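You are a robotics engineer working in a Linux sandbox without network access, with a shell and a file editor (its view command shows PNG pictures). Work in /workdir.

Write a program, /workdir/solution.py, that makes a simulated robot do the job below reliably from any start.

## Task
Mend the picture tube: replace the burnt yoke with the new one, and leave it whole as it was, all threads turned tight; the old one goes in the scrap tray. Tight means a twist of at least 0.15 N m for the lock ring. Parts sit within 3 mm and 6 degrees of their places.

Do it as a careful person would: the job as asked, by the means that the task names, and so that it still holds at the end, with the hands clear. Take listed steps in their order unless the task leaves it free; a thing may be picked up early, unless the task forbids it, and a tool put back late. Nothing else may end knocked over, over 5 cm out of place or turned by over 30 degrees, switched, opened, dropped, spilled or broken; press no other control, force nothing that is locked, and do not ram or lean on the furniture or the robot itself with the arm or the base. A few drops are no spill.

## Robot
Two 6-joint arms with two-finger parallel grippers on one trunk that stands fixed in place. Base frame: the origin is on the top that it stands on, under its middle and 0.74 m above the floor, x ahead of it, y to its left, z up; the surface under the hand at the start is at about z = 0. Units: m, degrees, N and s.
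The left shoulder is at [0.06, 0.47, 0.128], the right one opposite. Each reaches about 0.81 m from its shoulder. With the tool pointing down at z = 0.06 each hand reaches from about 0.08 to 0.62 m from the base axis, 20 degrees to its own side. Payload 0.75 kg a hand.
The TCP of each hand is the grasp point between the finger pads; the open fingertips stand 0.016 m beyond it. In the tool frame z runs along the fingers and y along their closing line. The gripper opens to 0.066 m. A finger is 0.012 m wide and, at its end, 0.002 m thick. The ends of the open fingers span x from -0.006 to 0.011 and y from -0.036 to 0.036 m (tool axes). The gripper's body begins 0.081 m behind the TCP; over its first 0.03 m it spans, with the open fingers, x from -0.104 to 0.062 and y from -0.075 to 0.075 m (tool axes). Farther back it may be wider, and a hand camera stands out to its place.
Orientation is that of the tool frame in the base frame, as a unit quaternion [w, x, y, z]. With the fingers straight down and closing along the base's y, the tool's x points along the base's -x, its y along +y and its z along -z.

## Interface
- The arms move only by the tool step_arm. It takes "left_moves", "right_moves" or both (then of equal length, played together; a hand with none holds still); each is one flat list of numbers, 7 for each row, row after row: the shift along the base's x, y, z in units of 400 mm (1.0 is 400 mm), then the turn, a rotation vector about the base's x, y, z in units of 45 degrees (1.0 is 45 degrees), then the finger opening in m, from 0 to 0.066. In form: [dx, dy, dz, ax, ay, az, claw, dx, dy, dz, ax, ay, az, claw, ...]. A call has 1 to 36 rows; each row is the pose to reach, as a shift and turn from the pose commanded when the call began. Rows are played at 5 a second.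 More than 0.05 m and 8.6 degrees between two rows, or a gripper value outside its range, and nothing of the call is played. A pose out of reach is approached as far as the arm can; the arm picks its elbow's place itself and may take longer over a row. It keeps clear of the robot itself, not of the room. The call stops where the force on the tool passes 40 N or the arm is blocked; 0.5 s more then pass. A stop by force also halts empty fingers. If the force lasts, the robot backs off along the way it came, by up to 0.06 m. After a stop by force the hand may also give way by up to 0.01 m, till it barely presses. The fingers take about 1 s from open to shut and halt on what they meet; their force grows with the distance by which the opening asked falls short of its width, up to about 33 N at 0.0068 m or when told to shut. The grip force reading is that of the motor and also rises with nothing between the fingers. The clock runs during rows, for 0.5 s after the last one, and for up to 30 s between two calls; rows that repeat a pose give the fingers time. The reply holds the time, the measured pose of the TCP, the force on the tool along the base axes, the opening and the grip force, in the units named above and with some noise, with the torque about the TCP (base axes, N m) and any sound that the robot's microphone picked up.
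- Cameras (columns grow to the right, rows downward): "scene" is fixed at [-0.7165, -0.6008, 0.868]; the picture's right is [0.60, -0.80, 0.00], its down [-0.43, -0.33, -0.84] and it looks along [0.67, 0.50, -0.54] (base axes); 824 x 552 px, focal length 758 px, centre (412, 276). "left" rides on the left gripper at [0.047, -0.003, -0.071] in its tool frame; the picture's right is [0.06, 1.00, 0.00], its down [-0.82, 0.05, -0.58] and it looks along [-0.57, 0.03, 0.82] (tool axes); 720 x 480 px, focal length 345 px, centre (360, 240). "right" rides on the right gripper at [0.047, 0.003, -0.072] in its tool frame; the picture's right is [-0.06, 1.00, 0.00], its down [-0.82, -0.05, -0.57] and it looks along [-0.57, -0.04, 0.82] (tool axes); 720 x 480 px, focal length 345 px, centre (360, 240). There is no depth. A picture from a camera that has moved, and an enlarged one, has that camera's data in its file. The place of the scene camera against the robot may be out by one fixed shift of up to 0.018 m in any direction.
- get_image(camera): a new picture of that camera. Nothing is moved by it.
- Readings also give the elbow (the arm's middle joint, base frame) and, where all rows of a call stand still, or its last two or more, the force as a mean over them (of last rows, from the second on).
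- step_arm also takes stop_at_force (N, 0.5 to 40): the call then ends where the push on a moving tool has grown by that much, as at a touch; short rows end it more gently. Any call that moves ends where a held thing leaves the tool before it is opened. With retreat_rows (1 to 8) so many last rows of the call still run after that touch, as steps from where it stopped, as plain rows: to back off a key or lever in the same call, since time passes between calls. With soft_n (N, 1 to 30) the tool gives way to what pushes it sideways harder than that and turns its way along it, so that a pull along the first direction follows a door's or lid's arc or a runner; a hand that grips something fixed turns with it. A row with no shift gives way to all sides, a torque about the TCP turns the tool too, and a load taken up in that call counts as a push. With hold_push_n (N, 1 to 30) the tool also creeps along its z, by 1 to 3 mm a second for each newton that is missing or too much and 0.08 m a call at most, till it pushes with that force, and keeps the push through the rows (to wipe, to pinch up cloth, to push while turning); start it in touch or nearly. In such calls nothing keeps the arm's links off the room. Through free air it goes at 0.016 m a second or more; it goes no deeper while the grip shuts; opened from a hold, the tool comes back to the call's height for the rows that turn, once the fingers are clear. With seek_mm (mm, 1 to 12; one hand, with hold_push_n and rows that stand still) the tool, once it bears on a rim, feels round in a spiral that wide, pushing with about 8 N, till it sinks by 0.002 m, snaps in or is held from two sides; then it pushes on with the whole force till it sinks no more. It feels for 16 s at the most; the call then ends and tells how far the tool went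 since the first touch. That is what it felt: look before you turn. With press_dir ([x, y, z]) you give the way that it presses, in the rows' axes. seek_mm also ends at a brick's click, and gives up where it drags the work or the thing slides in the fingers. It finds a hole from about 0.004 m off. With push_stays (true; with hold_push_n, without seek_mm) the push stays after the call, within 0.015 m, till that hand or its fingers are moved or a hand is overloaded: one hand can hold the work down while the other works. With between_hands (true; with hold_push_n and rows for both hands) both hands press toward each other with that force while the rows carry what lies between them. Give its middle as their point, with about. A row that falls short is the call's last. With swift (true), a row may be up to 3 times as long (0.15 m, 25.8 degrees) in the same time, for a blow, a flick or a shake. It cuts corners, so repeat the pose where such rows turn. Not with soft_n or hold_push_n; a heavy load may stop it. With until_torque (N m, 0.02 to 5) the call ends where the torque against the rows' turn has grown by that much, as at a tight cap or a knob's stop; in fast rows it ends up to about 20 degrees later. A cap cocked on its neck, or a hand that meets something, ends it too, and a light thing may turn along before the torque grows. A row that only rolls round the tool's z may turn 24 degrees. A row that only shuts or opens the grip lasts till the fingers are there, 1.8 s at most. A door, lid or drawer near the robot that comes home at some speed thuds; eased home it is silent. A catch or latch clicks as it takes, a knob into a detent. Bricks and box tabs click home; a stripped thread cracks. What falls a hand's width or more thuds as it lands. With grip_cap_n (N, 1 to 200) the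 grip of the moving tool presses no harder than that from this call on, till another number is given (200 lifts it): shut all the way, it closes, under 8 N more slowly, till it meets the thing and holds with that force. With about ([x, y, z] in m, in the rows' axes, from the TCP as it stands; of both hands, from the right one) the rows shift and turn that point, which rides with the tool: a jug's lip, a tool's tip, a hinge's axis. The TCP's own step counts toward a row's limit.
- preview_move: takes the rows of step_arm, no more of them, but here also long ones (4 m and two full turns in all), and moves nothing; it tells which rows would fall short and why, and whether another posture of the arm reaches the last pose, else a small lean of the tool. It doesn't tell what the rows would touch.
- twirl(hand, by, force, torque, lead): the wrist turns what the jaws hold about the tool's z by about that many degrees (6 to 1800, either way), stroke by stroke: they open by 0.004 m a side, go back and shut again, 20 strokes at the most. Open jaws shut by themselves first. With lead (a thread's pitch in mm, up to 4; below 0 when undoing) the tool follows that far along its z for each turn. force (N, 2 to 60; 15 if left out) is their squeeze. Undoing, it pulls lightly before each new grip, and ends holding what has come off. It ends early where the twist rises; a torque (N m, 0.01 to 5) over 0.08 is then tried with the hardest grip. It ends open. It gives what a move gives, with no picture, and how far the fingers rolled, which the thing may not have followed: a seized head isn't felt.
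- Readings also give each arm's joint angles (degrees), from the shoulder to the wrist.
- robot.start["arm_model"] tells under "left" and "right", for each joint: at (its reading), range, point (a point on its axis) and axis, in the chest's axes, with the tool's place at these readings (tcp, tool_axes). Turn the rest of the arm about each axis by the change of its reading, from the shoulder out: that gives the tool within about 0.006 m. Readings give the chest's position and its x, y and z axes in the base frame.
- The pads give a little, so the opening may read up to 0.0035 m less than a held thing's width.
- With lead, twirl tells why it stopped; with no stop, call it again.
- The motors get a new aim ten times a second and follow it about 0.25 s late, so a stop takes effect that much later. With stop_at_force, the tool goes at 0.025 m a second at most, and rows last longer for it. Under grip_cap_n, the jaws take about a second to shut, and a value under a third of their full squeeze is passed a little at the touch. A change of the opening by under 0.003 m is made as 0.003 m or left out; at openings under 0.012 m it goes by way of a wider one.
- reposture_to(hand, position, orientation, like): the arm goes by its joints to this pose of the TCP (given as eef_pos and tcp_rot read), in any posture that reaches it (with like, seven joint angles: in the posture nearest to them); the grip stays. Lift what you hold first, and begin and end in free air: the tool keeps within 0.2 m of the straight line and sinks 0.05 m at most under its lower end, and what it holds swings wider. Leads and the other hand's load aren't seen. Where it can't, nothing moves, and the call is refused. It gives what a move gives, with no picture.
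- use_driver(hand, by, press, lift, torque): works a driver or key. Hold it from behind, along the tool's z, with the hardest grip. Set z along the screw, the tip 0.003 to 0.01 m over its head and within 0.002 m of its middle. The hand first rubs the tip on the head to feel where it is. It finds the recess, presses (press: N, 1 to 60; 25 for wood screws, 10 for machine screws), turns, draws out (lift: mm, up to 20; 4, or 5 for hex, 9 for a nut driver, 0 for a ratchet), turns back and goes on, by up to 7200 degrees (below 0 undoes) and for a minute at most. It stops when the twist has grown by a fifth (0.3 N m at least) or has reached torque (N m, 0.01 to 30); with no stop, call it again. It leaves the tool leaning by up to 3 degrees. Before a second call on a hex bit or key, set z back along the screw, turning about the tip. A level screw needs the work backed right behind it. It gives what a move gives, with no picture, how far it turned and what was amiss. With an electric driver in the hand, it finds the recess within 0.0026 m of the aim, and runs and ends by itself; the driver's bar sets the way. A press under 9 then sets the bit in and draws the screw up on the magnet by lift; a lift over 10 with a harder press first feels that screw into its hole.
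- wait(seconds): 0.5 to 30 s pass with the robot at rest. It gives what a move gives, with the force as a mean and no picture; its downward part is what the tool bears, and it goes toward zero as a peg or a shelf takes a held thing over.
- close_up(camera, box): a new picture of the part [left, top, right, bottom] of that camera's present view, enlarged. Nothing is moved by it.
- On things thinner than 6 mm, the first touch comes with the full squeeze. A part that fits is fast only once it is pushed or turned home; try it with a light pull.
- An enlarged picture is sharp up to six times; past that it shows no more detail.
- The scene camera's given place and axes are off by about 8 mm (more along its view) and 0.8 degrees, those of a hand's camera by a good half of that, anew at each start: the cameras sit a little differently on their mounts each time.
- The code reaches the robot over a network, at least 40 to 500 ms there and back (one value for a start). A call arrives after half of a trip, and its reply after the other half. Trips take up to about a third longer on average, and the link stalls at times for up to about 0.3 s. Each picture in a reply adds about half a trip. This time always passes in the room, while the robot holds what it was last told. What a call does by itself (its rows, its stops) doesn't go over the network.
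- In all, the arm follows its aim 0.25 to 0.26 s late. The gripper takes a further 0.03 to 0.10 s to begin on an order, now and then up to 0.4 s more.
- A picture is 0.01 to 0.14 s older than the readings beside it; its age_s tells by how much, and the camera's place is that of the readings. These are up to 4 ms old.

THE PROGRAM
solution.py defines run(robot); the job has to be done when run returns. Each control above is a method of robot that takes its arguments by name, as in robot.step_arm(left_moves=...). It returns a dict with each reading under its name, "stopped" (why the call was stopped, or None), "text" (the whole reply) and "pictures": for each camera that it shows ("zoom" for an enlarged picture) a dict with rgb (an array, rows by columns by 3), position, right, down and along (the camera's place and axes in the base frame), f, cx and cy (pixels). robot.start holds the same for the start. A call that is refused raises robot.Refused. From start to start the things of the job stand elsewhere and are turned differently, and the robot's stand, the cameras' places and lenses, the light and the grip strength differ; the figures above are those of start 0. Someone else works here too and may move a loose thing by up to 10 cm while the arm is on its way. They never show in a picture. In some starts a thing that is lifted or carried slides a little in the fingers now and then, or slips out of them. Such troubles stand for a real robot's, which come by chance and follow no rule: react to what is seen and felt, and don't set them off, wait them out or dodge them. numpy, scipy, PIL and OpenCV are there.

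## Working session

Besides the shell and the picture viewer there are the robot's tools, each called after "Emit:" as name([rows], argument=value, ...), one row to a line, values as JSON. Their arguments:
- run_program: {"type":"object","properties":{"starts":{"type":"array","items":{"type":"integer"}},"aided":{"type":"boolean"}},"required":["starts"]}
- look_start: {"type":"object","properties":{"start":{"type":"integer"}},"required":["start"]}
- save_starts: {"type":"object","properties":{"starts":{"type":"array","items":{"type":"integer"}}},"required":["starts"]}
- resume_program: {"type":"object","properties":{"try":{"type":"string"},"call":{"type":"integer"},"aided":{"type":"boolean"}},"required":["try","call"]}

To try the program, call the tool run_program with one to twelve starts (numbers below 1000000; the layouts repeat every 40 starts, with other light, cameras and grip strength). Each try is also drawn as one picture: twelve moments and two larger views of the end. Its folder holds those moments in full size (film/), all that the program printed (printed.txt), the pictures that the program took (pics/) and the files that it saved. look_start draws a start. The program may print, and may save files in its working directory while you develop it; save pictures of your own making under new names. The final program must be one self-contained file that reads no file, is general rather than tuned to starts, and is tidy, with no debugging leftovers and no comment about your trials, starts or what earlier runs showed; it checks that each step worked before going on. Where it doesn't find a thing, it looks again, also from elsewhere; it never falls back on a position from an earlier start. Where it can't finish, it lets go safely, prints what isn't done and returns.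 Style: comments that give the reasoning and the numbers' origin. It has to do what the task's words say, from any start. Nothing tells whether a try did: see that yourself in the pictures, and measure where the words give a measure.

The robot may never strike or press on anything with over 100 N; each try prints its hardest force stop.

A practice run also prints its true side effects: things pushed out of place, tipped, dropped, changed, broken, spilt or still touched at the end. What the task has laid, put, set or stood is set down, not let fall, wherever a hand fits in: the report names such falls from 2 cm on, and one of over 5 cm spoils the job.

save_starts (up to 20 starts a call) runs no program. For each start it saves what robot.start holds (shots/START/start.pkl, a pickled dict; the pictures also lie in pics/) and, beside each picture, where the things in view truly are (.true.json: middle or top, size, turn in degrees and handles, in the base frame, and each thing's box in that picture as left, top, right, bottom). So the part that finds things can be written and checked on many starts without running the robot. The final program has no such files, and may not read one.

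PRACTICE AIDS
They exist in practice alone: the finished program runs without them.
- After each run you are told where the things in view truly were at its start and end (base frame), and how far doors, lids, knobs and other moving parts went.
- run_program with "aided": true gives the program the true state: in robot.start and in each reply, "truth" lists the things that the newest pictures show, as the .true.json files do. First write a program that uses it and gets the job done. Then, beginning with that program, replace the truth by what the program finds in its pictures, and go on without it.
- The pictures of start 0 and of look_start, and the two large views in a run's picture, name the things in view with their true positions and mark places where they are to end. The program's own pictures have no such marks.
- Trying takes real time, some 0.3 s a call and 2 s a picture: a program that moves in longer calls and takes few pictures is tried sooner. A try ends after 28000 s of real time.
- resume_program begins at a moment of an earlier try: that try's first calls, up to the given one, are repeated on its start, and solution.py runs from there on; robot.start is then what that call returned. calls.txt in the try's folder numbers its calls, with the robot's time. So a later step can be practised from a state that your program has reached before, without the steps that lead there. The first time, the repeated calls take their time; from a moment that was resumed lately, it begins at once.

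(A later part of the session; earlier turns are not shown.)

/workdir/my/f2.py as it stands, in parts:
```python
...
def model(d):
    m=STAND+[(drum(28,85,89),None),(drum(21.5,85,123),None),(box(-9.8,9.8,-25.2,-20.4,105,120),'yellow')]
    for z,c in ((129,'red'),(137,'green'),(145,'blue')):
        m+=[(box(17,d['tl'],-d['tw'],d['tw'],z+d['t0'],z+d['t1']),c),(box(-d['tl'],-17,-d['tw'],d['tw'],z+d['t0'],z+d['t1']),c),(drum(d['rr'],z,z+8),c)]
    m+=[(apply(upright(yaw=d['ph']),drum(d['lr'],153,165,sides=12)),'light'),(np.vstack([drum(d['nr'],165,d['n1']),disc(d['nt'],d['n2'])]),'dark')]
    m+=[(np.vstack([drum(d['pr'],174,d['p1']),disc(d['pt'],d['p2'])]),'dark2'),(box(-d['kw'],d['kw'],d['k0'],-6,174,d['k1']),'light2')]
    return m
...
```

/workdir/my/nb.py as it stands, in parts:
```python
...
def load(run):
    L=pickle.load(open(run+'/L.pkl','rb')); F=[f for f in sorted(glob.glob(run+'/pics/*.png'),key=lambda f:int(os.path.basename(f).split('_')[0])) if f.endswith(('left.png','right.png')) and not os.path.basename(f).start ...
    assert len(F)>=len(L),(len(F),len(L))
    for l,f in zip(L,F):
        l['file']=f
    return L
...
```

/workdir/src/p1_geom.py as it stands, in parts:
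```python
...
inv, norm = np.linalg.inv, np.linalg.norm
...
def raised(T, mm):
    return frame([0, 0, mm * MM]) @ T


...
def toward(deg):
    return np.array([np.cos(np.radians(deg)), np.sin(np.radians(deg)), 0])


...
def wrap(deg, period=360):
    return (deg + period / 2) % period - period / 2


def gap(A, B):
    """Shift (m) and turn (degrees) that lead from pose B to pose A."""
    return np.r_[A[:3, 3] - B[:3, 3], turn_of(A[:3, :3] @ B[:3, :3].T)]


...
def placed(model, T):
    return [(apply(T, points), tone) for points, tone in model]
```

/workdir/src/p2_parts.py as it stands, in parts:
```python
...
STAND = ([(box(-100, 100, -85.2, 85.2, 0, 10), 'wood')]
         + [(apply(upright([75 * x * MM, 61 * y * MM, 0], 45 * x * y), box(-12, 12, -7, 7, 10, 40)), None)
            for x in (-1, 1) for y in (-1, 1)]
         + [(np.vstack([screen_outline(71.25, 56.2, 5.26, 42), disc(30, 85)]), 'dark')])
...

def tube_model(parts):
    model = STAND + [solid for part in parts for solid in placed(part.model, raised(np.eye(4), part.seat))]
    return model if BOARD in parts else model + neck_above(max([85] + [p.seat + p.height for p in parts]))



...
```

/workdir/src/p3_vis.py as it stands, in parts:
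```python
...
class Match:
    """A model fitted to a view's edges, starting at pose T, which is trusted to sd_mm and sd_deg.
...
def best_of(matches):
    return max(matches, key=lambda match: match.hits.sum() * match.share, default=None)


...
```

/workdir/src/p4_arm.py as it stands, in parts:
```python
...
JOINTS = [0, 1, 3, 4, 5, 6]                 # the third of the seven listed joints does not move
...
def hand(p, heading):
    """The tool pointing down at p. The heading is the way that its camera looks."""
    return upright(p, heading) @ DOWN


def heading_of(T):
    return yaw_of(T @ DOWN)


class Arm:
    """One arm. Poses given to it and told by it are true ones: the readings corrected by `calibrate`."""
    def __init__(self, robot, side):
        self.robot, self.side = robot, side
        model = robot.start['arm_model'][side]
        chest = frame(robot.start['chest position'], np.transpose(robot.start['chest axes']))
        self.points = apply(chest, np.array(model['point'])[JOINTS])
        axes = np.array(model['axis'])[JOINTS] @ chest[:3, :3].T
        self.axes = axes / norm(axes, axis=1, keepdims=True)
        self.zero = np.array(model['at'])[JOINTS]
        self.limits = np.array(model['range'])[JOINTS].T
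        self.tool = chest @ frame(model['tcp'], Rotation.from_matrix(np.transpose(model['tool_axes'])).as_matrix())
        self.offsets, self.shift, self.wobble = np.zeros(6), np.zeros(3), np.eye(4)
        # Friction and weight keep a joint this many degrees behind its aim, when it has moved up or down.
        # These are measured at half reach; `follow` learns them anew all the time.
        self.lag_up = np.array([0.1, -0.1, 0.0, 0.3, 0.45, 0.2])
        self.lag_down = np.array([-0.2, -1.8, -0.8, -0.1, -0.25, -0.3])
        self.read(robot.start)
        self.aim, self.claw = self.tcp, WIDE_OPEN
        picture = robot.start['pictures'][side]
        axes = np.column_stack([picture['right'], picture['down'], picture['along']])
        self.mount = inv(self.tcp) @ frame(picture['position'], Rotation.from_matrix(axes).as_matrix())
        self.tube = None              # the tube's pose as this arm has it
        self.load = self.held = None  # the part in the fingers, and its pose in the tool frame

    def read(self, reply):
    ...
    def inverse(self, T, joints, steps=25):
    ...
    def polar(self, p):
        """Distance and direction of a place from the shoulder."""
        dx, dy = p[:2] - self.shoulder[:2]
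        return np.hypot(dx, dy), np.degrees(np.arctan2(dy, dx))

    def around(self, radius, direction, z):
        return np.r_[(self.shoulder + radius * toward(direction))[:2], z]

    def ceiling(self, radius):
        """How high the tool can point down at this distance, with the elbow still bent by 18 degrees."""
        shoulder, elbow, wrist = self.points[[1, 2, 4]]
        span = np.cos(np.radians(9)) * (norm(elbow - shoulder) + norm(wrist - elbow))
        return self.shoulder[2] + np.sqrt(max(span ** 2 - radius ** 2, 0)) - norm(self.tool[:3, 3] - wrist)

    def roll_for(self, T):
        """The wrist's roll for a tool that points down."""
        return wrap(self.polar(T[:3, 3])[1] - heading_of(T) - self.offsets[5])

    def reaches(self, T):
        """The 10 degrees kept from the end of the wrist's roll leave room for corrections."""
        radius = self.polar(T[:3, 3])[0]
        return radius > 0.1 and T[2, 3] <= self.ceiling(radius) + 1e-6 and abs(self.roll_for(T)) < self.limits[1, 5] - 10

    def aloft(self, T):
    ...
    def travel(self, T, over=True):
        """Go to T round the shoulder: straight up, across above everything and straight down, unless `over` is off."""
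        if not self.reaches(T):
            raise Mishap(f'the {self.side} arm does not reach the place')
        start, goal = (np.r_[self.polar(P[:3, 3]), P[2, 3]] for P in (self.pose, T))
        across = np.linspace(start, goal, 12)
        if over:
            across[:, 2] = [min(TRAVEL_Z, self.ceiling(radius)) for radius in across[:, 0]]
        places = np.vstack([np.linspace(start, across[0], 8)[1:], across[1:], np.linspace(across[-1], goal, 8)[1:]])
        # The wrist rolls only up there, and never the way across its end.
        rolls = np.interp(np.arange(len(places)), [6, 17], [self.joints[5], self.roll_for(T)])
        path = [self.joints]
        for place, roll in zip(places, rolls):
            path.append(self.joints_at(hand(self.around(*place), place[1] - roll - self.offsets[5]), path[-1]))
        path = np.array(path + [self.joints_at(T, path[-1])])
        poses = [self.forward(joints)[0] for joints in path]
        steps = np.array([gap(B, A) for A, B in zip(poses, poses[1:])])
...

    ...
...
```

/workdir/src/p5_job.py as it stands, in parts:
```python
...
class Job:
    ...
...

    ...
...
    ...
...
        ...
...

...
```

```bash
        poses = [self.forward(joints)[0] for joints in path]
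        steps = np.array([gap(B, A) for A, B in zip(poses, poses[1:])])
        # 22 mm and 5.5 degrees a row leave room for the lag within step_arm's limits of 50 mm and 8.6 degrees.
        turns = np.maximum(norm(steps[:, 3:], axis=1), np.abs(np.diff(path[:, 5])) / 2)
        rows = np.r_[0, np.cumsum(np.maximum(norm(steps[:, :3], axis=1) / 0.022, turns / 5.5) + 1e-6)]
        at = np.linspace(0, rows[-1], int(rows[-1]) + 3)[1:]
        self.follow(np.column_stack([np.interp(at, rows, joint) for joint in path.T]))

    def settle(self, T, within_mm=0.7):
        """Correct the last millimetres, in free air."""
        for _ in range(6):
            miss = gap(T, self.pose)
            if norm(miss[:3] * [1, 1, 0.6]) < within_mm * MM and norm(miss[3:]) < within_mm:
                break
            self.line(T, 4)
        log('    settle', _, mmdeg(gap(T, self.pose)))  #DEV

    def feel(self, T, step_mm):
        """Go up or down to T in short steps, until something holds the tool back. Tells how many mm are left.

        The force is read to no better than 7 N, but the soft arm shows a touch: it stays behind, and
        presses with only some 3 N for each millimetre.
        """
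        way = np.sign(T[2, 3] - self.pose[2, 3])
        while True:
            left = way * (T[2, 3] - self.pose[2, 3]) / MM
            step = min(step_mm, left)
            self.line(raised(T, way * (step - left)), 3, learn=False)
            now = way * (T[2, 3] - self.pose[2, 3]) / MM
            log('     feel %.1f->%.1f' % (left, now), mmdeg(gap(T, self.pose))[[0, 1, 3, 4, 5]], 'F', self.force) if VERBOSE else 0  #DEV
            if now < 1 or left - now < 0.35 * step:
                log('    feel ends %.1f' % now, mmdeg(gap(T, self.pose))[[0, 1, 3, 4, 5]], 'F', self.force)  #DEV
                return now

    def spin(self, deg, row_deg=20, **options):
        """Roll the wrist, anticlockwise as seen from above. A call's rows cannot tell more than half a turn."""
        while abs(deg) > 0.1:
            now = np.clip(deg, -150, 150)
            angles = np.linspace(0, -now, int(np.ceil(abs(now) / row_deg)) + 1)[1:]
            self.play([self.aim @ upright(yaw=angle) for angle in angles], **options)
            if self.stopped:
                return
            deg -= now

    def grip(self, opening):
        self.claw, self.load = float(opening), None
        self.play([self.aim] * 3)

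    def holds(self, part):
        """The pads give, so the opening reads up to 3.5 mm less than the width."""
        return -5 < self.opening / MM - part.grip[1] < 3

    # -------- seeing

    def look(self):
        view = View(self.robot.get_image(camera=self.side)['pictures'][self.side])
        view.joints, view.opening = self.joints, self.opening
        return self.place(view)

    def place(self, view):
        """Give a view its pose by what is now known of the arm."""
        tool = self.pose_at(view.joints)
        view.pose = tool @ self.wobble @ self.mount
        view.cover = [apply(tool, finger) for finger in both_fingers(FINGER, view.opening)]
        return view

    def find_fingers(self, views):
        """Correct the camera's place on the hand, which is some millimetres out, by the fingers' outlines."""
        def matches(view):
            model = [(p, 'dark') for p in both_fingers(FINGER_TIP, view.opening)]
            model += [(p, None) for p in both_fingers(FINGER_ROOT, view.opening)]
            view = copy.copy(view)
            view.cover = []
            return [Match(view, model, self.pose_at(view.joints) @ frame(np.array([x, y, 0]) * MM), 5, 0.4, (25, 15, 8, 4, 2.5))
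                    for x in (-7, 0, 7) for y in (-6, 0, 6)]

        best = best_of(match for view in views for match in matches(view))
        log('fingers %.2f' % best.share, best.hits, mmdeg(gap(inv(best.pose) @ best.view.pose, self.mount)))  #DEV
        if best.share < 0.75:
            raise Trouble(f'the {self.side} camera does not show the fingers')
        self.mount = inv(best.pose) @ best.view.pose

    def calibrate(self, matches):
        """Find the joints' offsets and the tube's pose from matches of the tube, which stands upright at z = 0."""
        # What is to be expected: joint offsets (degrees), a shift (m), a turn of the camera about the
        # fingertips (degrees), and the error of the tube's place (m) and turn (degrees).
        spread = np.r_[1.5, 0.6, 0.6, 3, 3, 3, [6 * MM] * 3, [0.3] * 3, 0.05, 0.05, 10]
        guess = matches[0].pose

        def misses(x):
            self.offsets, self.shift, wobble, (dx, dy, yaw) = np.split(x * spread, [6, 9, 12])
            self.wobble = about(np.array([0, 0, TIPS * MM]), turn(wobble))
            self.tube = upright([guess[0, 3] + dx, guess[1, 3] + dy, 0], yaw_of(guess) + yaw)
            return np.concatenate([match.misses(self.tube, self.pose_at(match.view.joints) @ self.wobble @ self.mount) / 2
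                                   for match in matches] + [x])

        left = misses(least_squares(misses, np.zeros(len(spread)), loss='soft_l1').x)
        log('calibrate', len(matches), self.offsets, self.shift * 1e3, self.tube[:3, 3] * 1e3, '%.1f' % yaw_of(self.tube), 'px %.2f' % (2 * np.median(np.abs(left))))  #DEV
        return 2 * np.median(np.abs(left))
E
cat > src/p5_job.py <<'E'


# ---------------------------------------------------------------- the table

CELL = 5 * MM

# Points on the open hand, in the tool frame: fingertips, fingers, camera, and the body with its bracket.
HAND = np.array([[0, y, z] for side in (-1, 1) for y, z in ((37 * side, 16), (52 * side, -15), (75 * side, -50))]
                + [[80, y, -55] for y in (-25, 25)]
                + [[x, y, -81] for x in (-120, -75, -30, 15, 62) for y in (-75, 0, 75)]) * MM


class Table:
    """A map of where the table has been seen bare."""

    def __init__(self):
        self.origin = np.array([-0.2, -0.9])
        ij = np.moveaxis(np.indices((200, 360)), 0, -1)
        self.cells = np.dstack([self.origin + ij * CELL, np.zeros(ij.shape[:2])])
        self.bare, self.covered = np.zeros(ij.shape[:2]), np.zeros(ij.shape[:2])

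    def add(self, view, tube, weight=1):
        """Count a view's votes. What is known to be bare, or else the strip round the stand, shows it the table's colour."""
        strip = apply(tube, np.vstack([screen_outline(100 + mm, 85 + mm, 8, 0) for mm in (12, 24)]))
        mask = bare_table(view, np.vstack([strip, self.cells[::3, ::3][self.room()[::3, ::3] > 0.02]]))
        if mask.any():
            pixels = view.project(self.cells)
            seen = view.inside(pixels) & (view.pick(view.silhouette(view.cover, 4), pixels) == 0)
            seen &= norm(self.cells - view.pose[:3, 3], axis=-1) < 0.7
            self.bare += weight * (seen & view.pick(mask, pixels))
            self.covered += weight * (seen & ~view.pick(mask, pixels))

    def room(self):
        """For each cell, the distance to the nearest that is not known to be bare. Specks do not count."""
        bare = cv2.medianBlur((self.bare > self.covered).astype(np.uint8), 3)
        return cv2.distanceTransform(bare, cv2.DIST_L2, 5) * CELL

    def at(self, values, points):
        ij = np.clip(np.round((points[..., :2] - self.origin) / CELL).astype(int), 0, np.array(values.shape) - 1)
        return values[ij[..., 0], ij[..., 1]]


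# ---------------------------------------------------------------- the job

ABOVE_NECK = NECK_TOP + 8  # mm: a part's foot at this height is clear of the pins
THREAD_START = 157         # mm: the lock ring's foot rests here before it is screwed down
STROKE = 300               # degrees: most of the wrist's roll, and whole flats of the lock ring


def grip_on(part, heading):
    """The tool's pose in a part's frame. The pads' middle is 3 mm off the wrist's axis, about which the lock ring turns."""
    ahead = 0 if part is LOCK_RING else 3
    return upright(yaw=heading) @ hand(np.array([ahead, 0, part.grip[0] + TIPS]) * MM, 0)


def solids(model, T):
    return [points for points, _ in placed(model, T)]


class Job:
    def __init__(self, robot):
        self.arms = [Arm(robot, side) for side in ('right', 'left')]
        self.table = Table()
        self.stack = list(OLD_STACK)  # what is on the tube, from the bottom up
        self.poses = {}               # where the things on the table were last seen
        self.views = []

    # -------- looking round

    def rest(self, arm):
        arm.travel(hand(arm.around(0.24, 0, TRAVEL_Z), 0))

    def look_round(self, arm, direction):
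        """Six views from above, which together show the table all round this side of the arm."""
        for roll in np.arange(-150, 151, 60) * np.sign(-arm.joints[5] + 1e-6):
            arm.travel(hand(arm.around(0.27, direction, TRAVEL_Z), direction - roll))
            yield arm.look()

    def inward(self, arm):
        """The direction from an arm's shoulder to the work in front of the robot."""
        return -50 * np.sign(arm.shoulder[1])

    def get_bearings(self, arm):
        """Find the tube, calibrate the arm on it and map the table."""
        views, matches = [], []
        for direction in self.inward(arm) * np.array([1, 1.5, 0]):
            views += self.look_round(arm, direction)
            arm.find_fingers(views[-6:])
            matches = [match for match in (search_tube(arm.place(view)) for view in views) if match]
            log('tube in', [round(m.share, 2) for m in matches])  #DEV
            if matches:
                break
        else:
            raise Trouble('the picture tube is not to be seen')
        arm.calibrate(matches)
        # Near views from several sides tell the joints' offsets apart. They stay above the tube's own ground,
        # or as near to it as the arm gets.
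        radius, direction = arm.polar(arm.tube[:3, 3])
        for roll, z in ((-80, 0.26), (0, 0.25), (80, 0.26), (0, 0.33)):
            place = arm.tube[:3, 3] - 0.04 * toward(direction - roll)
            while arm.ceiling(arm.polar(place)[0]) < z:
                place -= 0.01 * toward(direction)
            dx, dy, _ = arm.tube[:3, 3] - place
            arm.travel(hand(place + [0, 0, z], np.degrees(np.arctan2(dy, dx))))
            views.append(arm.look())
            match = Match(views[-1], TUBE.model, arm.tube, 5, 1.5, narrowing(views[-1], raised(arm.tube, 100), 8))
            match = match if match.share > 0.7 else search_tube(views[-1])
            log('near', match and round(match.share, 2))  #DEV
            if match:
                matches.append(match)
                miss = arm.calibrate(matches)
        if len(matches) < 3 or miss > 1.5:
            raise Trouble(f'the {arm.side} camera gives no clear view of the tube')
        for view in views:
            self.views.append(arm.place(view))
        self.rest(arm)

    def survey(self):
        for arm in self.arms:
            arm.take_aim()
            self.rest(arm)
        for arm in self.arms:
            self.get_bearings(arm)
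        for _ in range(2):  # the second round spreads from what the first has found
            for view in self.views:
                self.table.add(view, self.arms[0].tube)
        for part in (NEW_YOKE, TRAY):
            match = best_of(match for view in self.views for match in self.search_table(view, part))
            if match:
                self.poses[part] = level(match.pose)
            else:
                self.find(self.arms, part)
            note('survey', part, self.poses[part])  #DEV

    def search_table(self, view, part, around=None, radius=0.45):
        """Matches of a part on the table. The leaflet's drawings of it have no bare table round them."""
        matches = search(view, part, view.pose[:3, 3] if around is None else around, radius)
        room = self.table.room()
        return [match for match in matches
                if np.mean(self.table.at(room, apply(match.pose, disc(part.radius + 30, 0))) > 0) > 0.15]

    def find(self, arms, part):
        """Look for a thing all over the table."""
        for share in (1, 0, 1.6):
            for arm in arms:
                for view in self.look_round(arm, share * self.inward(arm)):
                    match = best_of(self.search_table(view, part))
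                    if match:
                        self.poses[part] = level(match.pose)
                        return
                self.rest(arm)
        raise Trouble(f'the {part.name} is not to be found')

    def see_tube(self, arm, view, stack):
        """Correct where this arm has the tube, by a view from where it is about to work."""
        neck = np.array([0, 0, 0.17])
        for mm in (3, 10):
            match = Match(view, tube_model(stack), arm.tube, mm, (0.3, 0.3, 1), narrowing(view, raised(arm.tube, 150), mm),
                          pivot=apply(arm.tube, neck))
            log('    tube %.2f' % match.share, match.hits, mmdeg(gap(match.pose @ frame(neck), arm.tube @ frame(neck))))  #DEV
            if match.share > 0.6:
                arm.tube = upright(apply(match.pose, neck) - neck, yaw_of(match.pose))
                return
        raise Mishap('the tube does not look as it should')

    def see_top(self, arm, view, part):
        """The pose of a part on the neck, on top of what is under it, or None if it is not there."""
        self.see_tube(arm, view, [p for p in self.stack if p is not part])
        heights = (part.seat, THREAD_START) if part is LOCK_RING else (part.seat,)
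        if part is not BOARD:
            view = view.behind(solids(neck_above(part.seat + part.height + 2), arm.tube))
        match = best_of(filter(None, (match_standing(view, part, raised(arm.tube, z), 2) for z in heights)))
        log('    top', part.name, match and ('%.2f' % match.share, match.hits, mmdeg(gap(match.pose, raised(arm.tube, part.seat)))))  #DEV
        return match and level(match.pose)

    def see_loose(self, view, part):
        """The pose of a thing on the table: where it was last, or up to 10 cm away if someone has moved it."""
        match = match_standing(view, part, self.poses[part])
        match = match or best_of(self.search_table(view, part, self.poses[part][:3, 3], 0.13))
        log('    loose', part.name, match and ('%.2f' % match.share, match.hits, mmdeg(gap(match.pose, self.poses[part]))))  #DEV
        if match:
            # Of the turns that look alike, keep the one nearest to the last.
            last = yaw_of(self.poses[part])
            self.poses[part] = upright(match.pose[:3, 3], last + wrap(yaw_of(match.pose) - last, part.symmetry))
        return match and self.poses[part]

    def see_load(self, arm):
        """Look how the part sits in the fingers. Returns the view, with the part as something in the way."""
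        view, part = arm.look(), arm.load
        pivot = apply(arm.pose, [0, 0, TIPS * MM])
        for mm, deg in ((2, 1.5), (6, 8)):
            T = arm.pose @ arm.held
            match = Match(view, part.model, T, mm, deg, narrowing(view, T, mm), pivot)
            log('    load', part.name, '%.2f' % match.share, match.hits, match.tried, mmdeg(gap(match.pose, T)))  #DEV
            if match.share > 0.7:
                break
        if match.share > 0.5:
            arm.held = inv(arm.pose) @ match.pose
        return view.behind(solids(part.model, arm.pose @ arm.held))

    # -------- room for the hand

    def crowding(self, arm, T, part):
        """How badly the open hand at T, there for this part, is hemmed in: 0 if it has room all round."""
        points = apply(T, HAND)
        # Upright cylinders (place, radius, top) round the trunk, the arm's own base, the tube and the loose things.
        tube = arm.tube[:2, 3]
        known = [((0, 0), 0.05, 0.1), ((-0.03, 0), 0.045, 1), (arm.shoulder[:2], 0.1, 0.03), (arm.shoulder[:2], 0.06, 0.22),
                 (tube, 0.09, 0.045), (tube, 0.06, 0.075), (tube, 0.035, 0.2)]
        known += [(pose[:2, 3], p.radius * MM, p.height * MM) for p, pose in self.poses.items() if p not in (part, TRAY)]
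        depth = np.max([np.minimum(radius + 0.02 - norm(points[:, :2] - place, axis=1), top + 0.01 - points[:, 2])
                        for place, radius, top in known])
        # Anything else that is not bare table may be as tall as the leaflet.
        explained = norm(points[:, :2] - tube, axis=1) < 0.12
        for p, pose in self.poses.items():
            explained |= norm(points[:, :2] - pose[:2, 3], axis=1) < (p.radius + 25) * MM
        unknown = ~explained & (self.table.at(self.table.bare - self.table.covered, points) <= 0)
        return max(depth, 0) / 0.02 + unknown.mean()

    def best_grip(self, arm, part, pose, on_tube):
        """The grip with the most room and the least roll, and one that can bring the part to its seat."""
        def cost(grip):
            T = pose @ grip
            if not arm.reaches(raised(T, 50)):
                return np.inf
            seated = arm.tube @ grip
            stuck = part.symmetry == 360 and part is not BURNT_YOKE and abs(arm.roll_for(seated)) > 150
            return (0 if on_tube else self.crowding(arm, T, part)) + 10 * stuck + abs(arm.roll_for(T)) / 1800

        grip = min((grip_on(part, heading) for heading in part.grip[2] or range(0, 360, 15)), key=cost)
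        log('    grip', part.name, 'cost %.2f' % cost(grip), 'heading %.0f' % heading_of(pose @ grip))  #DEV
        if cost(grip) > 12:
            raise Trouble(f'the {part.name} is out of reach')
        return grip

    def best_turn(self, arm, place):
        """The held part's pose at a place, turned so that the hand has the most room, and how hemmed in it is then."""
        def cost(pose):
            T = pose @ inv(arm.held)
            return self.crowding(arm, T, arm.load) + abs(arm.roll_for(T)) / 1800 if arm.reaches(raised(T, 60)) else np.inf

        pose = min((upright(place, yaw) for yaw in range(0, 360, 15)), key=cost)
        return pose, cost(pose)

    def free_spot(self, arm, users):
        """A pose for the held part on bare table, which all the given arms reach."""
        cells, room = self.table.cells, self.table.room()
        fits = room > (arm.load.radius + 12) * MM
        for part, pose in self.poses.items():
            # The open fingers need 50 mm from their middle.
            fits &= norm(cells - pose[:3, 3], axis=-1) > (part.radius + 55) * MM
        for user in users:
            radius = norm(cells[..., :2] - user.shoulder[:2], axis=-1)
            fits &= (radius > 0.19) & (radius < (0.55 if len(users) > 1 else 0.44))
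        # Room counts up to what the hand's body needs; beyond that, nearness to the tube.
        score = np.where(fits, np.minimum(room, 0.09) - 0.1 * norm(cells - arm.tube[:3, 3], axis=-1), -np.inf)
        options = []
        while len(options) < 8 and score.max() > -np.inf and not any(cost < 0.15 for _, cost in options):
            place = cells[np.unravel_index(score.argmax(), score.shape)]
            options.append(self.best_turn(arm, place))
            score[norm(cells - place, axis=-1) < 0.03] = -np.inf
        if not options:
            raise Trouble(f'there is no free place for the {arm.load.name}')
        log('    spot', [(tuple((p[:2, 3] * 1e3).round()), round(c, 2)) for p, c in options])  #DEV
        return min(options, key=lambda option: option[1])[0]

    # -------- taking

    def take(self, arm, part):
        """Pick a part up, from the table or off the neck."""
        on_tube = part in self.stack
        pose = raised(arm.tube, part.seat) if on_tube else self.poses[part]

        def see():
            view = arm.look()
            return self.see_top(arm, view, part) if on_tube else self.see_loose(view, part)

        for _ in range(4):
            grip = self.best_grip(arm, part, pose, on_tube)
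            height = max(25, ABOVE_NECK + 20 - part.seat - part.grip[0]) if on_tube else 55
            arm.travel(raised(pose @ grip, height))
            # Look from above, and again with the fingers round the part: it may have been moved meanwhile.
            for within_mm in (15, 4):
                before, pose = pose, see()
                if pose is None:
                    raise Mishap(f'the {part.name} is not where it was')
                pose = upright(pose[:3, 3], yaw_of(before) + wrap(yaw_of(pose) - yaw_of(before), part.symmetry))
                moved = gap(pose, before)
                if norm(moved[:3]) > within_mm * MM or abs(moved[5]) > 15:
                    break
                arm.settle(at_height(pose @ grip, arm.pose[2, 3]), 2 if within_mm > 4 else 0.7)
                arm.line(pose @ grip)
            else:
                break
        else:
            raise Mishap(f'the {part.name} does not stay put')
        arm.settle(pose @ grip)
        self.close_on(arm, part, pose)
        note('gripped', part, pose, arm)  #DEV
        if not on_tube:
            arm.line(raised(arm.pose, 55))
            del self.poses[part]
            return
        if part is BOARD:
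            self.unplug(arm)
        if part is LOCK_RING:
            self.unscrew(arm)
        if arm.feel(raised(arm.tube, ABOVE_NECK + 4) @ upright(yaw=yaw_of(arm.pose @ arm.held) - yaw_of(arm.tube)) @ inv(arm.held), 10) > 4:
            raise Mishap(f'the {part.name} sticks on the neck')
        self.stack.remove(part)

    def close_on(self, arm, part, pose):
        arm.grip(0)
        if not arm.holds(part):
            raise Mishap(f'the fingers missed the {part.name}')
        arm.load, arm.held = part, inv(arm.pose) @ pose
        arm.held[1, 3] = 0  # the fingers centre it between them

    def gives(self, arm, pulls_mm, by_mm):
        """Aim beyond the held part's place, farther each time, until it follows by so much."""
        start = arm.pose
        for mm in pulls_mm:
            arm.line(raised(start, mm), 2, learn=False)
            log('    gives', mm, mmdeg(gap(arm.pose, start)), 'F', arm.force, 'w %.1f' % (arm.opening * 1e3))  #DEV
            if abs(arm.pose[2, 3] - start[2, 3]) > by_mm * MM:
                return True
        return False

    def unplug(self, arm):
        if not self.gives(arm, (4, 7, 10, 13, 16), 2.5):
            raise Mishap('the neck board does not come off')

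    def regrip_lock_ring(self, arm, pose, roll):
        """Take the lock ring, which has this pose on the neck, by the flats for which the wrist's roll is nearest to this."""
        # One height of grip serves over the 4 mm that the ring travels.
        middle = upright(apply(arm.tube, [0, 0, (LOCK_RING.seat + THREAD_START) / 2 * MM]), yaw_of(pose))
        T = min((middle @ grip_on(LOCK_RING, heading) for heading in LOCK_RING.grip[2]), key=lambda T: abs(arm.roll_for(T) - roll))
        arm.grip(0.05)
        arm.spin(arm.joints[5] - arm.roll_for(T))
        arm.settle(T)
        self.close_on(arm, LOCK_RING, pose)

    def unscrew(self, arm):
        """Turn the lock ring back stroke by stroke, until it follows a light pull."""
        for _ in range(8):
            self.regrip_lock_ring(arm, level(arm.pose @ arm.held), STROKE / 2)
            arm.line(raised(arm.pose, 1.5), learn=False)  # lean upward, so that the arm follows the thread
            arm.spin(STROKE)
            log('    stroke', mmdeg(gap(arm.pose @ arm.held, arm.tube)), 'F', arm.force, 'M', arm.torque)  #DEV
            if self.gives(arm, [4], 2):
                return
        raise Trouble('the lock ring does not come off')

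    # -------- putting

    def beside(self, arm, T, mm):
        """T moved sideways, to the shoulder's side, so that the held part does not hide its own goal."""
        return min((T @ frame([0, side * mm * MM, 0]) for side in (-1, 1)), key=lambda T: arm.polar(T[:3, 3])[0])

    def set_down(self, arm, pose):
        """Lower the held part to this pose until it stands, let go, and see that it is there."""
        part, T = arm.load, pose @ inv(arm.held)
        arm.travel(raised(T, 60))
        left = arm.feel(raised(T, 8), 12)
        if left > 6 or arm.feel(raised(T, -8), 4) > 15:
            arm.line(raised(T, 60))
            raise Mishap(f'something is in the way of the {part.name}')
        self.poses[part] = level(arm.pose @ arm.held)
        arm.grip(WIDE_OPEN)
        arm.line(raised(arm.pose, 30))
        there = self.see_loose(arm.look(), part)
        note('set down', part, self.poses[part], arm)  #DEV
        if there is None:
            raise Mishap(f'the {part.name} does not stand where it was put')

    def park(self, arm, users):
        for _ in range(4):
            pose = self.free_spot(arm, users)
            arm.travel(arm.aloft(self.beside(arm, pose @ inv(arm.held), 100)))
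            # A fresh view outweighs the older ones.
            self.table.add(self.see_load(arm), arm.tube, weight=10)
            if self.table.at(self.table.room(), pose[:3, 3]) > (arm.load.radius + 5) * MM:
                return self.set_down(arm, pose)
        raise Trouble(f'there is no free place for the {arm.load.name}')

    def scrap(self, arm):
        def goal():
            return self.best_turn(arm, self.poses[TRAY][:3, 3] * [1, 1, 0] + [0, 0, TRAY_FLOOR * MM])[0]

        for mm in (130, -130):
            arm.travel(arm.aloft(self.beside(arm, goal() @ inv(arm.held), mm)))
            if self.see_loose(self.see_load(arm), TRAY) is not None:
                break
        else:
            self.find([arm], TRAY)
        self.set_down(arm, goal())

    def fit(self, arm):
        """Slide the held part down the neck, to its seat or the start of its thread."""
        part = arm.load
        rest = THREAD_START if part is LOCK_RING else part.seat
        turns = sorted(range(0, 360, part.symmetry), key=lambda yaw: abs(wrap(yaw)))
        yaw = next((yaw for yaw in turns if arm.reaches(arm.tube @ upright([0, 0, 0.2], yaw) @ inv(arm.held))), 0)

        def tool(z):
            return arm.tube @ upright([0, 0, z * MM], yaw) @ inv(arm.held)

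        arm.travel(self.beside(arm, tool(ABOVE_NECK + 4), part.radius + 12) @ frame([-0.01, 0, 0]))
        self.see_tube(arm, self.see_load(arm), self.stack)
        arm.line(tool(ABOVE_NECK), 6)
        arm.settle(tool(ABOVE_NECK - 3))
        note('over neck', part, arm.pose @ arm.held, arm)  #DEV
        if part is BOARD:
            self.plug_in(arm, tool)
        else:
            # Short steps until the bore has passed the glass's shoulder at 170 mm, and again near the seat.
            for z, step_mm in ((165, 4), (rest + 5, 8), (rest - 3, 3)):
                left = arm.feel(tool(z), step_mm) if arm.pose[2, 3] > tool(z + 2)[2, 3] else 0
                if z + left > rest + 3 and left > 2:
                    arm.feel(tool(ABOVE_NECK + 4), 10)
                    raise Mishap(f'the {part.name} does not go onto the neck')
        self.stack.append(part)
        arm.grip(WIDE_OPEN)
        note('fitted', part, raised(arm.tube, part.seat), arm)  #DEV

    def plug_in(self, arm, tool):
        arm.feel(tool(BOARD.seat - 2), 3)
        self.gives(arm, (-4, -7, -10), 30)
        arm.line(raised(arm.pose, 1), learn=False)

    def tighten(self, arm, pose):
        """Screw the lock ring down stroke by stroke until its twist rises, then pull it tight slowly."""
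        for _ in range(8):
            self.regrip_lock_ring(arm, pose, -STROKE / 2)
            arm.line(raised(arm.pose, -2.5), learn=False)  # press, so that the thread takes
            arm.spin(-STROKE, 15, until_torque=0.12)
            pose = level(arm.pose @ arm.held)
            log('    stroke', mmdeg(gap(pose, arm.tube)), 'F', arm.force, 'M', arm.torque)  #DEV
            note('stroke', LOCK_RING, pose, arm)  #DEV
            if arm.stopped:
                break
        else:
            raise Mishap('the lock ring does not take its thread')
        self.regrip_lock_ring(arm, pose, 0)
        for _ in range(12):  #DEV
            arm.spin(-2, 2); log('    tight', '%.1f' % arm.joints[5], '%.1f' % (arm.inverse(arm.aim, arm.joints) - arm.joints)[5], arm.torque, 'w %.1f' % (arm.opening * 1e3))  #DEV
            if arm.torque[2] > 0.3: break  #DEV
        arm.grip(WIDE_OPEN)

    # -------- the steps

    def move(self, arm, part, put):
        log('=== move', part.name)  #DEV
        self.take(arm, part)
        put(arm)

    def refit(self, arm):
        part = arm.load
        self.fit(arm)
        arm.line(raised(arm.pose, 20))
        pose = self.see_top(arm, arm.look(), part)
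        note('seen', part, pose, arm)  #DEV
        if part is LOCK_RING:
            arm.line(raised(arm.pose, -20))
            self.tighten(arm, pose)

    def run(self):
        self.survey()
        worker = min(self.arms, key=lambda arm: arm.polar(self.poses[NEW_YOKE][:3, 3])[0])
        other, = (arm for arm in self.arms if arm is not worker)
        for part in OLD_STACK[:0:-1]:
            self.move(worker, part, lambda arm: self.park(arm, [arm]))
        self.move(worker, BURNT_YOKE, lambda arm: self.park(arm, self.arms))
        for part in NEW_STACK:
            self.move(worker, part, self.refit)
        self.rest(worker)
        self.move(other, BURNT_YOKE, self.scrap)
        self.rest(other)
E
cat > src/dev.py <<'E'


# ---- development wrapper
import pickle,time,traceback
np.set_printoptions(precision=2,suppress=True,linewidth=220,legacy='1.25')
LOG=open('log.txt','w'); PICS=[]; CALLS=[0]; VERBOSE=True; SPY=[None]
def log(*x): print('[%d]'%CALLS[0],*x,file=LOG,flush=True)
def mmdeg(g): return np.r_[g[:3]*1e3,g[3:]].round(1)
class Spy:
    def __init__(s,robot): s.r=robot; s.start=robot.start; s.Refused=robot.Refused; s.truth=robot.start.get('truth'); SPY[0]=s
    def __getattr__(s,name):
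        def f(**kw):
            CALLS[0]+=1
            r=getattr(s.r,name)(**kw)
            if r.get('truth'): s.truth=r['truth']
            extra=[l for l in r['text'].split('\n') if l.strip() and not l.startswith(('left','right','chest','t:'))]
            if name not in('get_image','close_up') and (extra or r['stopped']): log('   >>',name,' | '.join(extra)[:300],'|',r['stopped'] if str(r['stopped'])[:30] not in r['text'] else '')
            return r
        return f
_look=Arm.look
def look(self,tag=''):
    v=_look(self)
    PICS.append(dict(call=CALLS[0],tag=tag,side=self.side,view=v,tool=self.pose,f=v.f,opening=self.opening,truth=self.robot.truth,joints=self.joints,tube=self.tube,load=self.load and self.load.name,held=self.held)); return v
Arm.look=look
def note(what,part,pose,arm=None):
    name=part.name.replace(' ring',' magnet ring') if part in RINGS else part.name
    t=[t for t in SPY[0].truth or [] if t['name']==name and 'centre' in t]
    log('  *',what,part.name,None if pose is None else (pose[:3,3]*1e3).round(1),None if pose is None else '%.1f'%yaw_of(pose),'w %.1f'%(arm.opening*1e3) if arm else '','| last truth',*([t[0]['centre'][:2],t[0]['foot_top_z'][0],t[0]['yaw'],t[0]['tilt']] if t else []))
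def run(robot):
    job=Job(Spy(robot))
    try: job.run()
    except Exception: log(traceback.format_exc()); print(traceback.format_exc()[-300:])
    finally:
        for l in PICS: v=l.pop('view'); l['pose']=v.pose; l['cover']=v.cover
        pickle.dump(PICS,open('L.pkl','wb')); pickle.dump((job.table.bare,job.table.covered),open('T.pkl','wb'))
        print('cpu %.0f calls %d'%(time.process_time(),CALLS[0]))
E
cat > my/build.sh <<'E'
cd /workdir; cat src/p1_geom.py src/p2_parts.py src/p3_vis.py src/p4_arm.py src/p5_job.py src/dev.py > solution.py; python3 -m py_compile solution.py
E
bash my/build.sh
cat > my/g3.py <<'E'
exec(open('/workdir/my/nb.py').read())
class R: start=pickle.load(open('shots/0/start.pkl','rb'))
for side in('right','left'):
    a=Arm(R,side); a.offsets=np.array([1,.3,.3,2,-2,3.])
    for h in (0,40,-120):
        T=hand(a.around(.3,30,.1),h); print(a.joints_at(T,a.joints),a.roll_for(T),a.ceiling(.475))
E
python3 my/g3.py
```

```text
[ 29.    -5.71 121.36  -1.97  65.79  26.93] 27.0 0.29239668109230765
[ 29.01  -5.71 121.36  -2.01  65.8  -13.04] -13.0 0.29239668109230765
[ 28.99  -5.75 121.4   -1.97  65.71 146.92] 147.0 0.29239668109230765
[-30.99  -5.69 121.37  -2.03  65.76 -33.02] 27.0 0.2924731821604235
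[-31.    -5.69 121.37  -1.99  65.77   6.96] -13.0 0.2924731821604235
[ -30.99   -5.71  121.39   -2.02   65.68 -153.02] 147.0 0.2924731821604235
```

```bash
cd /workdir; python3 - <<'E'
p=open('src/p4_arm.py').read()
p=p.replace('''        """The wrist's roll for a tool that points down."""
        return wrap(self.polar(T[:3, 3])[1] - heading_of(T) - self.offsets[5])

    def reaches(self, T):
        """The 10 degrees kept from the end of the wrist's roll leave room for corrections."""
        radius = self.polar(T[:3, 3])[0]
        return radius > 0.1 and T[2, 3] <= self.ceiling(radius) + 1e-6 and abs(self.roll_for(T)) < self.limits[1, 5] - 10
''','''        """The wrist's roll, clockwise as seen from above, for a tool that points down."""
        return wrap(self.polar(T[:3, 3])[1] - heading_of(T))

    @property
    def roll(self):
        # The left arm counts its turns about the vertical the other way.
        return (self.joints[5] + self.offsets[5]) * np.sign(self.axes[0, 2])

    def reaches(self, T):
        """The wrist rolls 175 degrees each way, of which its offset may take 8."""
        radius = self.polar(T[:3, 3])[0]
        return radius > 0.1 and T[2, 3] <= self.ceiling(radius) + 1e-6 and abs(self.roll_for(T)) < 166
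''')
p=p.replace("[self.joints[5], self.roll_for(T)]","[self.roll, self.roll_for(T)]").replace("place[1] - roll - self.offsets[5])","place[1] - roll)")
p=p.replace("        self.limits = np.array(model['range'])[JOINTS].T\n","")
open('src/p4_arm.py','w').write(p)
p=open('src/p5_job.py').read()
p=p.replace("np.sign(-arm.joints[5] + 1e-6)","(1 if arm.roll < 0 else -1)").replace("arm.spin(arm.joints[5] - arm.roll_for(T))","arm.spin(arm.roll - arm.roll_for(T))")
open('src/p5_job.py','w').write(p)
E
bash my/build.sh
cat > my/g3.py <<'E'
# dry run of travel with a fake robot: checks the rows' limits
exec(open('/workdir/my/nb.py').read())
VERBOSE=False
def log(*a): pass
class R: start=pickle.load(open('shots/0/start.pkl','rb'))
rng=np.random.default_rng(0)
for side in('right','left'):
    a=Arm(R,side); a.offsets=np.array([1,.3,.3,2,-2,3.]); mx=np.zeros(2); lo=np.full(6,999.); hi=-lo
    def play(aims,**k):
        global mx,lo,hi
        for T in aims:
            g=gap(T,a.aim); mx=np.maximum(mx,[norm(g[:3]),norm(g[3:])]); a.aim=T; a.joints=a.inverse(T,a.joints); lo=np.minimum(lo,a.joints); hi=np.maximum(hi,a.joints)
        n.append(len(aims))
    a.play=play; n=[]; a.lag_up*=0; a.lag_down*=0; err=0
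    for i in range(40):
        r=rng.uniform(.13,.55); d=rng.uniform(-90,90); T=hand(a.around(r,d,min(a.ceiling(r),rng.uniform(.02,.34))),d+rng.uniform(-160,160)); a.travel(T); err=max(err,norm(gap(T,a.pose)))
    print(side,mx,lo,hi,np.mean(n),err)
E
python3 my/g3.py
```

```text
right [0.02 5.41] [ -88.11  -41.99   28.83   -2.06   50.19 -156.92] [ 88.12  41.1  143.8   -1.94 126.13 156.07] 40.5 8.810945139442677e-14
left [0.02 5.41] [ -84.34  -39.4    28.84   -2.05   56.75 -140.56] [ 88.94  45.79 153.01  -1.94 126.29 155.34] 40.1 1.3237809902146485e-13
```

```bash
cd /workdir; python3 - <<'E'
p=open('src/p4_arm.py').read()
a=p.index('        """How high the tool can point down'); b=p.index('    def roll_for')
p=p[:a]+'''        """How high the tool can point down at this distance.

        The elbow stays bent by 18 degrees, and the forearm rises by 29 degrees at most, which keeps
        the wrist 7 degrees from its end.
        """
        shoulder, elbow, wrist = self.points[[1, 2, 4]]
        upper, fore = norm(elbow - shoulder), norm(wrist - elbow)
        out, up, _ = fore * toward(29)
        by_elbow = np.sqrt(max((np.cos(np.radians(9)) * (upper + fore)) ** 2 - radius ** 2, 0))
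        by_wrist = up + np.sqrt(max(upper ** 2 - (radius - out) ** 2, 0))
        return self.shoulder[2] + min(by_elbow, by_wrist) - norm(self.tool[:3, 3] - wrist)

'''+p[b:]
open('src/p4_arm.py','w').write(p)
p=open('src/p5_job.py').read()
p=p.replace("else 0.44))","else 0.41))")
open('src/p5_job.py','w').write(p)
E
bash my/build.sh; python3 my/g3.py
cat > my/last.sh <<'E'
cd /workdir; R=${1:-$(ls -d runs/* | tail -1)}; echo $R; grep -v -e ' follow ' -e '  feel [0-9-]' $R/log.txt | tr -s ' ' | sed 's/\[ /[/g;s/ \]/]/g;s/array//g' | cut -c1-${W:-190}
E
```

```text
right [0.02 5.41] [ -88.11  -41.99   28.83   -2.06   50.19 -156.92] [ 88.12  41.1  143.8   -1.94 121.08 156.07] 40.475 1.768619647422798e-13
left [0.02 5.41] [ -84.34  -39.4    28.84   -2.05   56.75 -140.56] [ 88.94  45.79 153.01  -1.94 121.08 155.34] 40.0 8.533859724541599e-14
```

Emit:
run_program(starts=[0], aided=true)

```text
start 0: the program ran to its end; ended at 180 s after 50 calls; force stops 0; side effects: none; picture: runs/017_start0/film.png
truly, at the start (base frame, m): new yoke middle [0.143, -0.3, 0.022], turned 108.0 degrees; red magnet ring middle [0.17, -0.1, 0.133], turned -90.0 degrees; green magnet ring middle [0.17, -0.1, 0.141], turned -90.0 degrees; blue magnet ring middle [0.17, -0.1, 0.149], turned -90.0 degrees; lock ring middle [0.17, -0.1, 0.159], turned -90.0 degrees; neck board middle [0.17, -0.1, 0.186], turned -90.0 degrees; burnt yoke middle [0.17, -0.1, 0.107], turned -90.0 degrees; scrap top [0.09, 0.23, 0.004], turned -90.0 degrees; leaflet middle [0.423, -0.032, 0.133], turned -105.0 degrees; green peg middle [0.37, 0.24, 0.008], turned -169.0 degrees; wire reel middle [0.585, 0.42, 0.015], turned -86.0 degrees
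truly, at the end (base frame, m): new yoke middle [0.143, -0.3, 0.022], turned 108.0 degrees; red magnet ring middle [0.17, -0.1, 0.133], turned -90.0 degrees; green magnet ring middle [0.17, -0.1, 0.141], turned -90.0 degrees; blue magnet ring middle [0.17, -0.1, 0.149], turned -90.0 degrees; lock ring middle [0.17, -0.1, 0.159], turned -90.0 degrees; neck board middle [0.17, -0.1, 0.186], turned -90.0 degrees; burnt yoke middle [0.17, -0.1, 0.107], turned -90.0 degrees; scrap top [0.09, 0.23, 0.004], turned -90.0 degrees; leaflet middle [0.423, -0.032, 0.133], turned -105.0 degrees; scrap tray middle [0.09, 0.23, 0.015], turned -90.0 degrees; green peg middle [0.37, 0.24, 0.008], turned -169.0 degrees; wire reel middle [0.585, 0.42, 0.015], turned -86.0 degrees
op
    self.see_tube(arm, view, [p for p in self.stack if p is not part])
    ~~~~~~~~~~~~~^^^^^^^^^^^^^^^^^^^^^^^^^^^^^^^^^^^^^^^^^^^^^^^^^^^^^
  File "solution.py", line 879, in see_tube
    raise Mishap('the tube does not look as it should')
<run_path>.Mishap: the tube does not look as it should

cpu 90 calls 50
```

```bash
cd /workdir; bash my/last.sh | head -40; grep follow runs/017_start0/log.txt | tr -s ' ' | cut -c1-150 | sed -n '1,16p'
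```

```text
runs/017_start0
[17] fingers 1.00 [44 43 0 0] [0.2 2.4 0.1 -0.1 0. 0.2]
[17] tube in [0.91, 0.9, 0.92, 0.91]
[17] calibrate 4 [-0.15 -0.06 -0.11 1.36 0.17 -2.03] [0.21 -0.06 0.09] [170.26 -96.45 0.] -90.7 px 0.34
[20] near 0.89
[20] calibrate 5 [-0.17 -0.18 -0.9 1.38 1.03 -2.64] [0.25 -0.02 -4.44] [167.3 -98.57 0.] -90.0 px 0.31
[22] near 0.95
[22] calibrate 6 [-0.17 0.29 -1.76 1.39 1.36 -2.79] [0.24 -0.05 -5.75] [168.06 -96.67 0.] -89.9 px 0.34
[24] near 0.93
[24] calibrate 7 [-0.18 -0.01 -0.76 1.23 0.62 -3.13] [0.24 -0.03 -2.48] [168.21 -97.96 0.] -89.6 px 0.38
[26] near 0.94
[26] calibrate 8 [-0.18 -0.01 -0.74 1.23 0.62 -3.13] [0.24 -0.03 -2.38] [168.14 -98.01 0.] -89.6 px 0.38
[39] fingers 1.00 [38 40 0 0] [4.3 -5. -5. 0. -0.1 -0.1]
[39] tube in [0.91]
[39] calibrate 1 [0.03 -0.09 -0.12 -1.32 2.57 0.11] [0.03 -0.31 5.43] [161.58 -86.08 0.] -91.1 px 0.24
[41] near 0.78
[41] calibrate 2 [0.08 0.37 -0.14 -0.58 1.47 1.2] [-0.05 -0.14 1.84] [167.15 -100.57 0.] -90.0 px 0.20
[43] near 0.84
[43] calibrate 3 [0.07 0.04 -0.2 -0.31 1.65 1.24] [-0.03 -0.15 -1.54] [165.97 -99.31 0.] -90.1 px 0.21
[45] near 0.86
[45] calibrate 4 [0.08 0.29 -0.95 -0.46 2.18 1.2] [-0.04 -0.16 -3.06] [166.3 -98.92 0.] -90.0 px 0.26
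[47] near 0.86
[47] calibrate 5 [0.08 0.34 -0.97 -0.5 2.19 1.22] [-0.04 -0.16 -2.65] [166.49 -98.9 0.] -90.0 px 0.26
[48] * survey new yoke [142.7 -298. -0.4] 106.3 | last truth [0.143, -0.3] 0.0 108.0 0
[48] * survey scrap tray [90.8 231.3 -0.5] 89.2 | last truth
[48] === move neck board
[48] grip neck board cost 0.04 heading 0
[50] tube 0.47 [70 0 0 0 0 56 0 36 0 0 0 0 0 0 0 3 3 0 6 14 0 0 3] [0.4 0.1 -0.1 0. -0.1 -0.2]
[50] tube 0.46 [70 0 0 0 0 56 0 36 0 0 0 0 0 0 0 3 3 0 4 14 0 0 3] [0.4 0. -0.2 0. -0.1 -0.2]
[50] Traceback (most recent call last):
 File "solution.py", line 1224, in run
 try: job.run()
 ~~~~~~~^^
 File "solution.py", line 1187, in run
 self.move(worker, part, lambda arm: self.park(arm, [arm]))
 ~~~~~~~~~^^^^^^^^^^^^^^^^^^^^^^^^^^^^^^^^^^^^^^^^^^^^^^^^^
 File "solution.py", line 1169, in move
 self.take(arm, part)
 ~~~~~~~~~^^^^^^^^^^^
 File "solution.py", line 999, in take
[2] follow 10 [-1 -1 1 1 1 -1] miss [ 0.27 0.41 0.22 -0.49 -0.41 0.31] lag [-0.2 -1.8 0. 0.3 0.45 -0.3 ] F [5.1 0. 4. ]
[4] follow 2 [ 0 -1 1 0 -1 1] miss [ 0.02 0.59 -0.14 0. 0.12 -0.09] lag [ 0.09 -1.8 0. -0.12 -0.25 0.2 ] F [ 4.8 -0.1 4.8]
[6] follow 38 [ 1 1 -1 -1 -1 -1] miss [-0.13 -0.04 0.22 0.32 0.17 -0.2 ] lag [ 0.1 -0.1 -0.8 -0.1 -0.25 -0.08] F [-2.4 -3.4 -3.7]
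[8] follow 12 [ 1 -1 1 1 1 1] miss [ 0.01 0.1 0. 0.13 -0.43 -0.18] lag [ 0.01 -1.51 0.15 -0.05 0.17 0.2 ] F [2.6 0.7 1.1]
[10] follow 12 [ 1 1 -1 1 -1 1] miss [-0.05 -0.08 0.24 -0.08 0.09 -0.06] lag [ 0.02 -0.13 -0.64 0.04 -0.13 0.07] F [-2.1 -3.7 -4.7]
[12] follow 13 [-1 -1 1 -1 1 1] miss [-0.08 0.3 -0.35 0. 0.05 0.2 ] lag [-0.01 -1.44 0.16 0.12 -0.13 0.03] F [1.9 3.5 2.4]
[14] follow 12 [-1 1 -1 0 0 1] miss [ 0.1 0.07 -0.04 -0.04 0.08 0.1 ] lag [-0.07 -0.18 -0.48 0.12 -0.09 0.17] F [-0.4 -2.1 -1.6]
[16] follow 12 [1 0 0 0 1 1] miss [ 0.15 -0.08 0.1 -0.12 0. 0.13] lag [-0.02 -0.12 -0.52 0.08 -0.1 0.24] F [-2.5 -1.7 -4.7]
[19] follow 51 [ 1 -1 1 -1 -1 -1] miss [ 0.02 -0.62 -0.3 0.04 0.07 -0.12] lag [ 0.09 -1.23 -0.09 0.12 -0.07 -0.22] F [2.8 6. 2.6]
[21] follow 24 [ 1 -1 1 0 -1 1] miss [ 0.06 -0.15 0.44 -0.13 -0.51 -0.35] lag [ 0.1 -1.66 -0.3 0.16 -0.03 0.33] F [2.3 6.2 2.8]
[23] follow 24 [ 1 -1 1 -1 -1 1] miss [-0.12 -0.27 0.21 -0.09 -0.05 -0.1 ] lag [ 0.15 -1.77 0.01 0.15 -0.38 0.09] F [2.2 6.4 3.2]
[25] follow 20 [-1 -1 1 1 -1 -1] miss [-0.16 0.19 -0.2 0.16 0.14 0.05] lag [ 0. -1.96 0.15 -0.01 -0.41 -0.31] F [-0.1 6.6 4.4]
[27] follow 20 [-1 -1 1 1 1 -1] miss [ 0.04 0.56 0.41 -0.22 0.06 0.38] lag [-0.11 -1.82 0.01 0.1 -0.1 -0.28] F [2.6 0.3 2. ]
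[28] follow 20 [ 1 1 -1 0 -1 1] miss [-0.08 0.33 -0.04 0.09 0.15 -0.02] lag [ 0.1 -0.1 -0.8 -0.12 -0.17 0.14] F [-2.8 4.3 -4. ]
[30] follow 13 [-1 1 -1 1 1 -1] miss [ 0.13 -0.16 0.19 -0.22 -0.48 0.29] lag [-0.2 0.13 -0.82 0.3 0.45 -0.3 ] F [-3.1 3.2 -4.8]
[32] follow 12 [ 1 1 -1 -1 -1 -1] miss [-0.01 -0.11 0.1 0. 0. 0.03] lag [ 0.05 0.02 -0.69 -0.1 -0.06 -0.1 ] F [-2.7 3.6 -3.4]
```

```bash
cd /workdir; python3 - <<'E'
p=open('src/p2_parts.py').read()
p=p.replace('''def tube_model(parts):
    model = STAND + [solid for part in parts for solid in placed(part.model, raised(np.eye(4), part.seat))]
''','''def tube_model(parts, unsure=None):
    """The tube with these parts on it. A part that may not sit right only hides things."""
    model = STAND + [(points, None if part is unsure else tone)
                     for part in parts for points, tone in placed(part.model, raised(np.eye(4), part.seat))]
''')
open('src/p2_parts.py','w').write(p)
p=open('src/p5_job.py').read()
p=p.replace("def see_tube(self, arm, view, stack):","def see_tube(self, arm, view, unsure=None):").replace("Match(view, tube_model(stack), arm.tube","Match(view, tube_model(self.stack, unsure), arm.tube")
p=p.replace("self.see_tube(arm, view, [p for p in self.stack if p is not part])","self.see_tube(arm, view, part)").replace("self.see_tube(arm, self.see_load(arm), self.stack)","self.see_tube(arm, self.see_load(arm))")
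p=p.replace('''            match = best_of(match for view in self.views for match in self.search_table(view, part))
''','''            match = next((match for view in self.views for match in self.search_table(view, part) if match.share > 0.75), None)
''')
open('src/p5_job.py','w').write(p)
E
bash my/build.sh; cat > my/g4.py <<'E'
import pickle,sys,numpy as np,cv2
ims=[]
for r in sys.argv[1:]:
    b,c=pickle.load(open(r+'/T.pkl','rb')); im=np.zeros(b.shape+(3,),np.uint8); im[b>c]=(200,255,200); im[(b<=c)&(c>0)]=(0,0,160); im[(b<=c)&(b>0)]=(0,160,255)
    ims.append(cv2.resize(im[::-1,::-1],None,fx=2,fy=2,interpolation=cv2.INTER_NEAREST))
while len(ims)%2: ims.append(ims[0]*0)
cv2.imwrite('my/a.png',np.vstack([np.hstack(ims[i:i+2]) for i in range(0,len(ims),2)]))
E
python3 my/g4.py runs/017_start0
```

```text
(no output)
```

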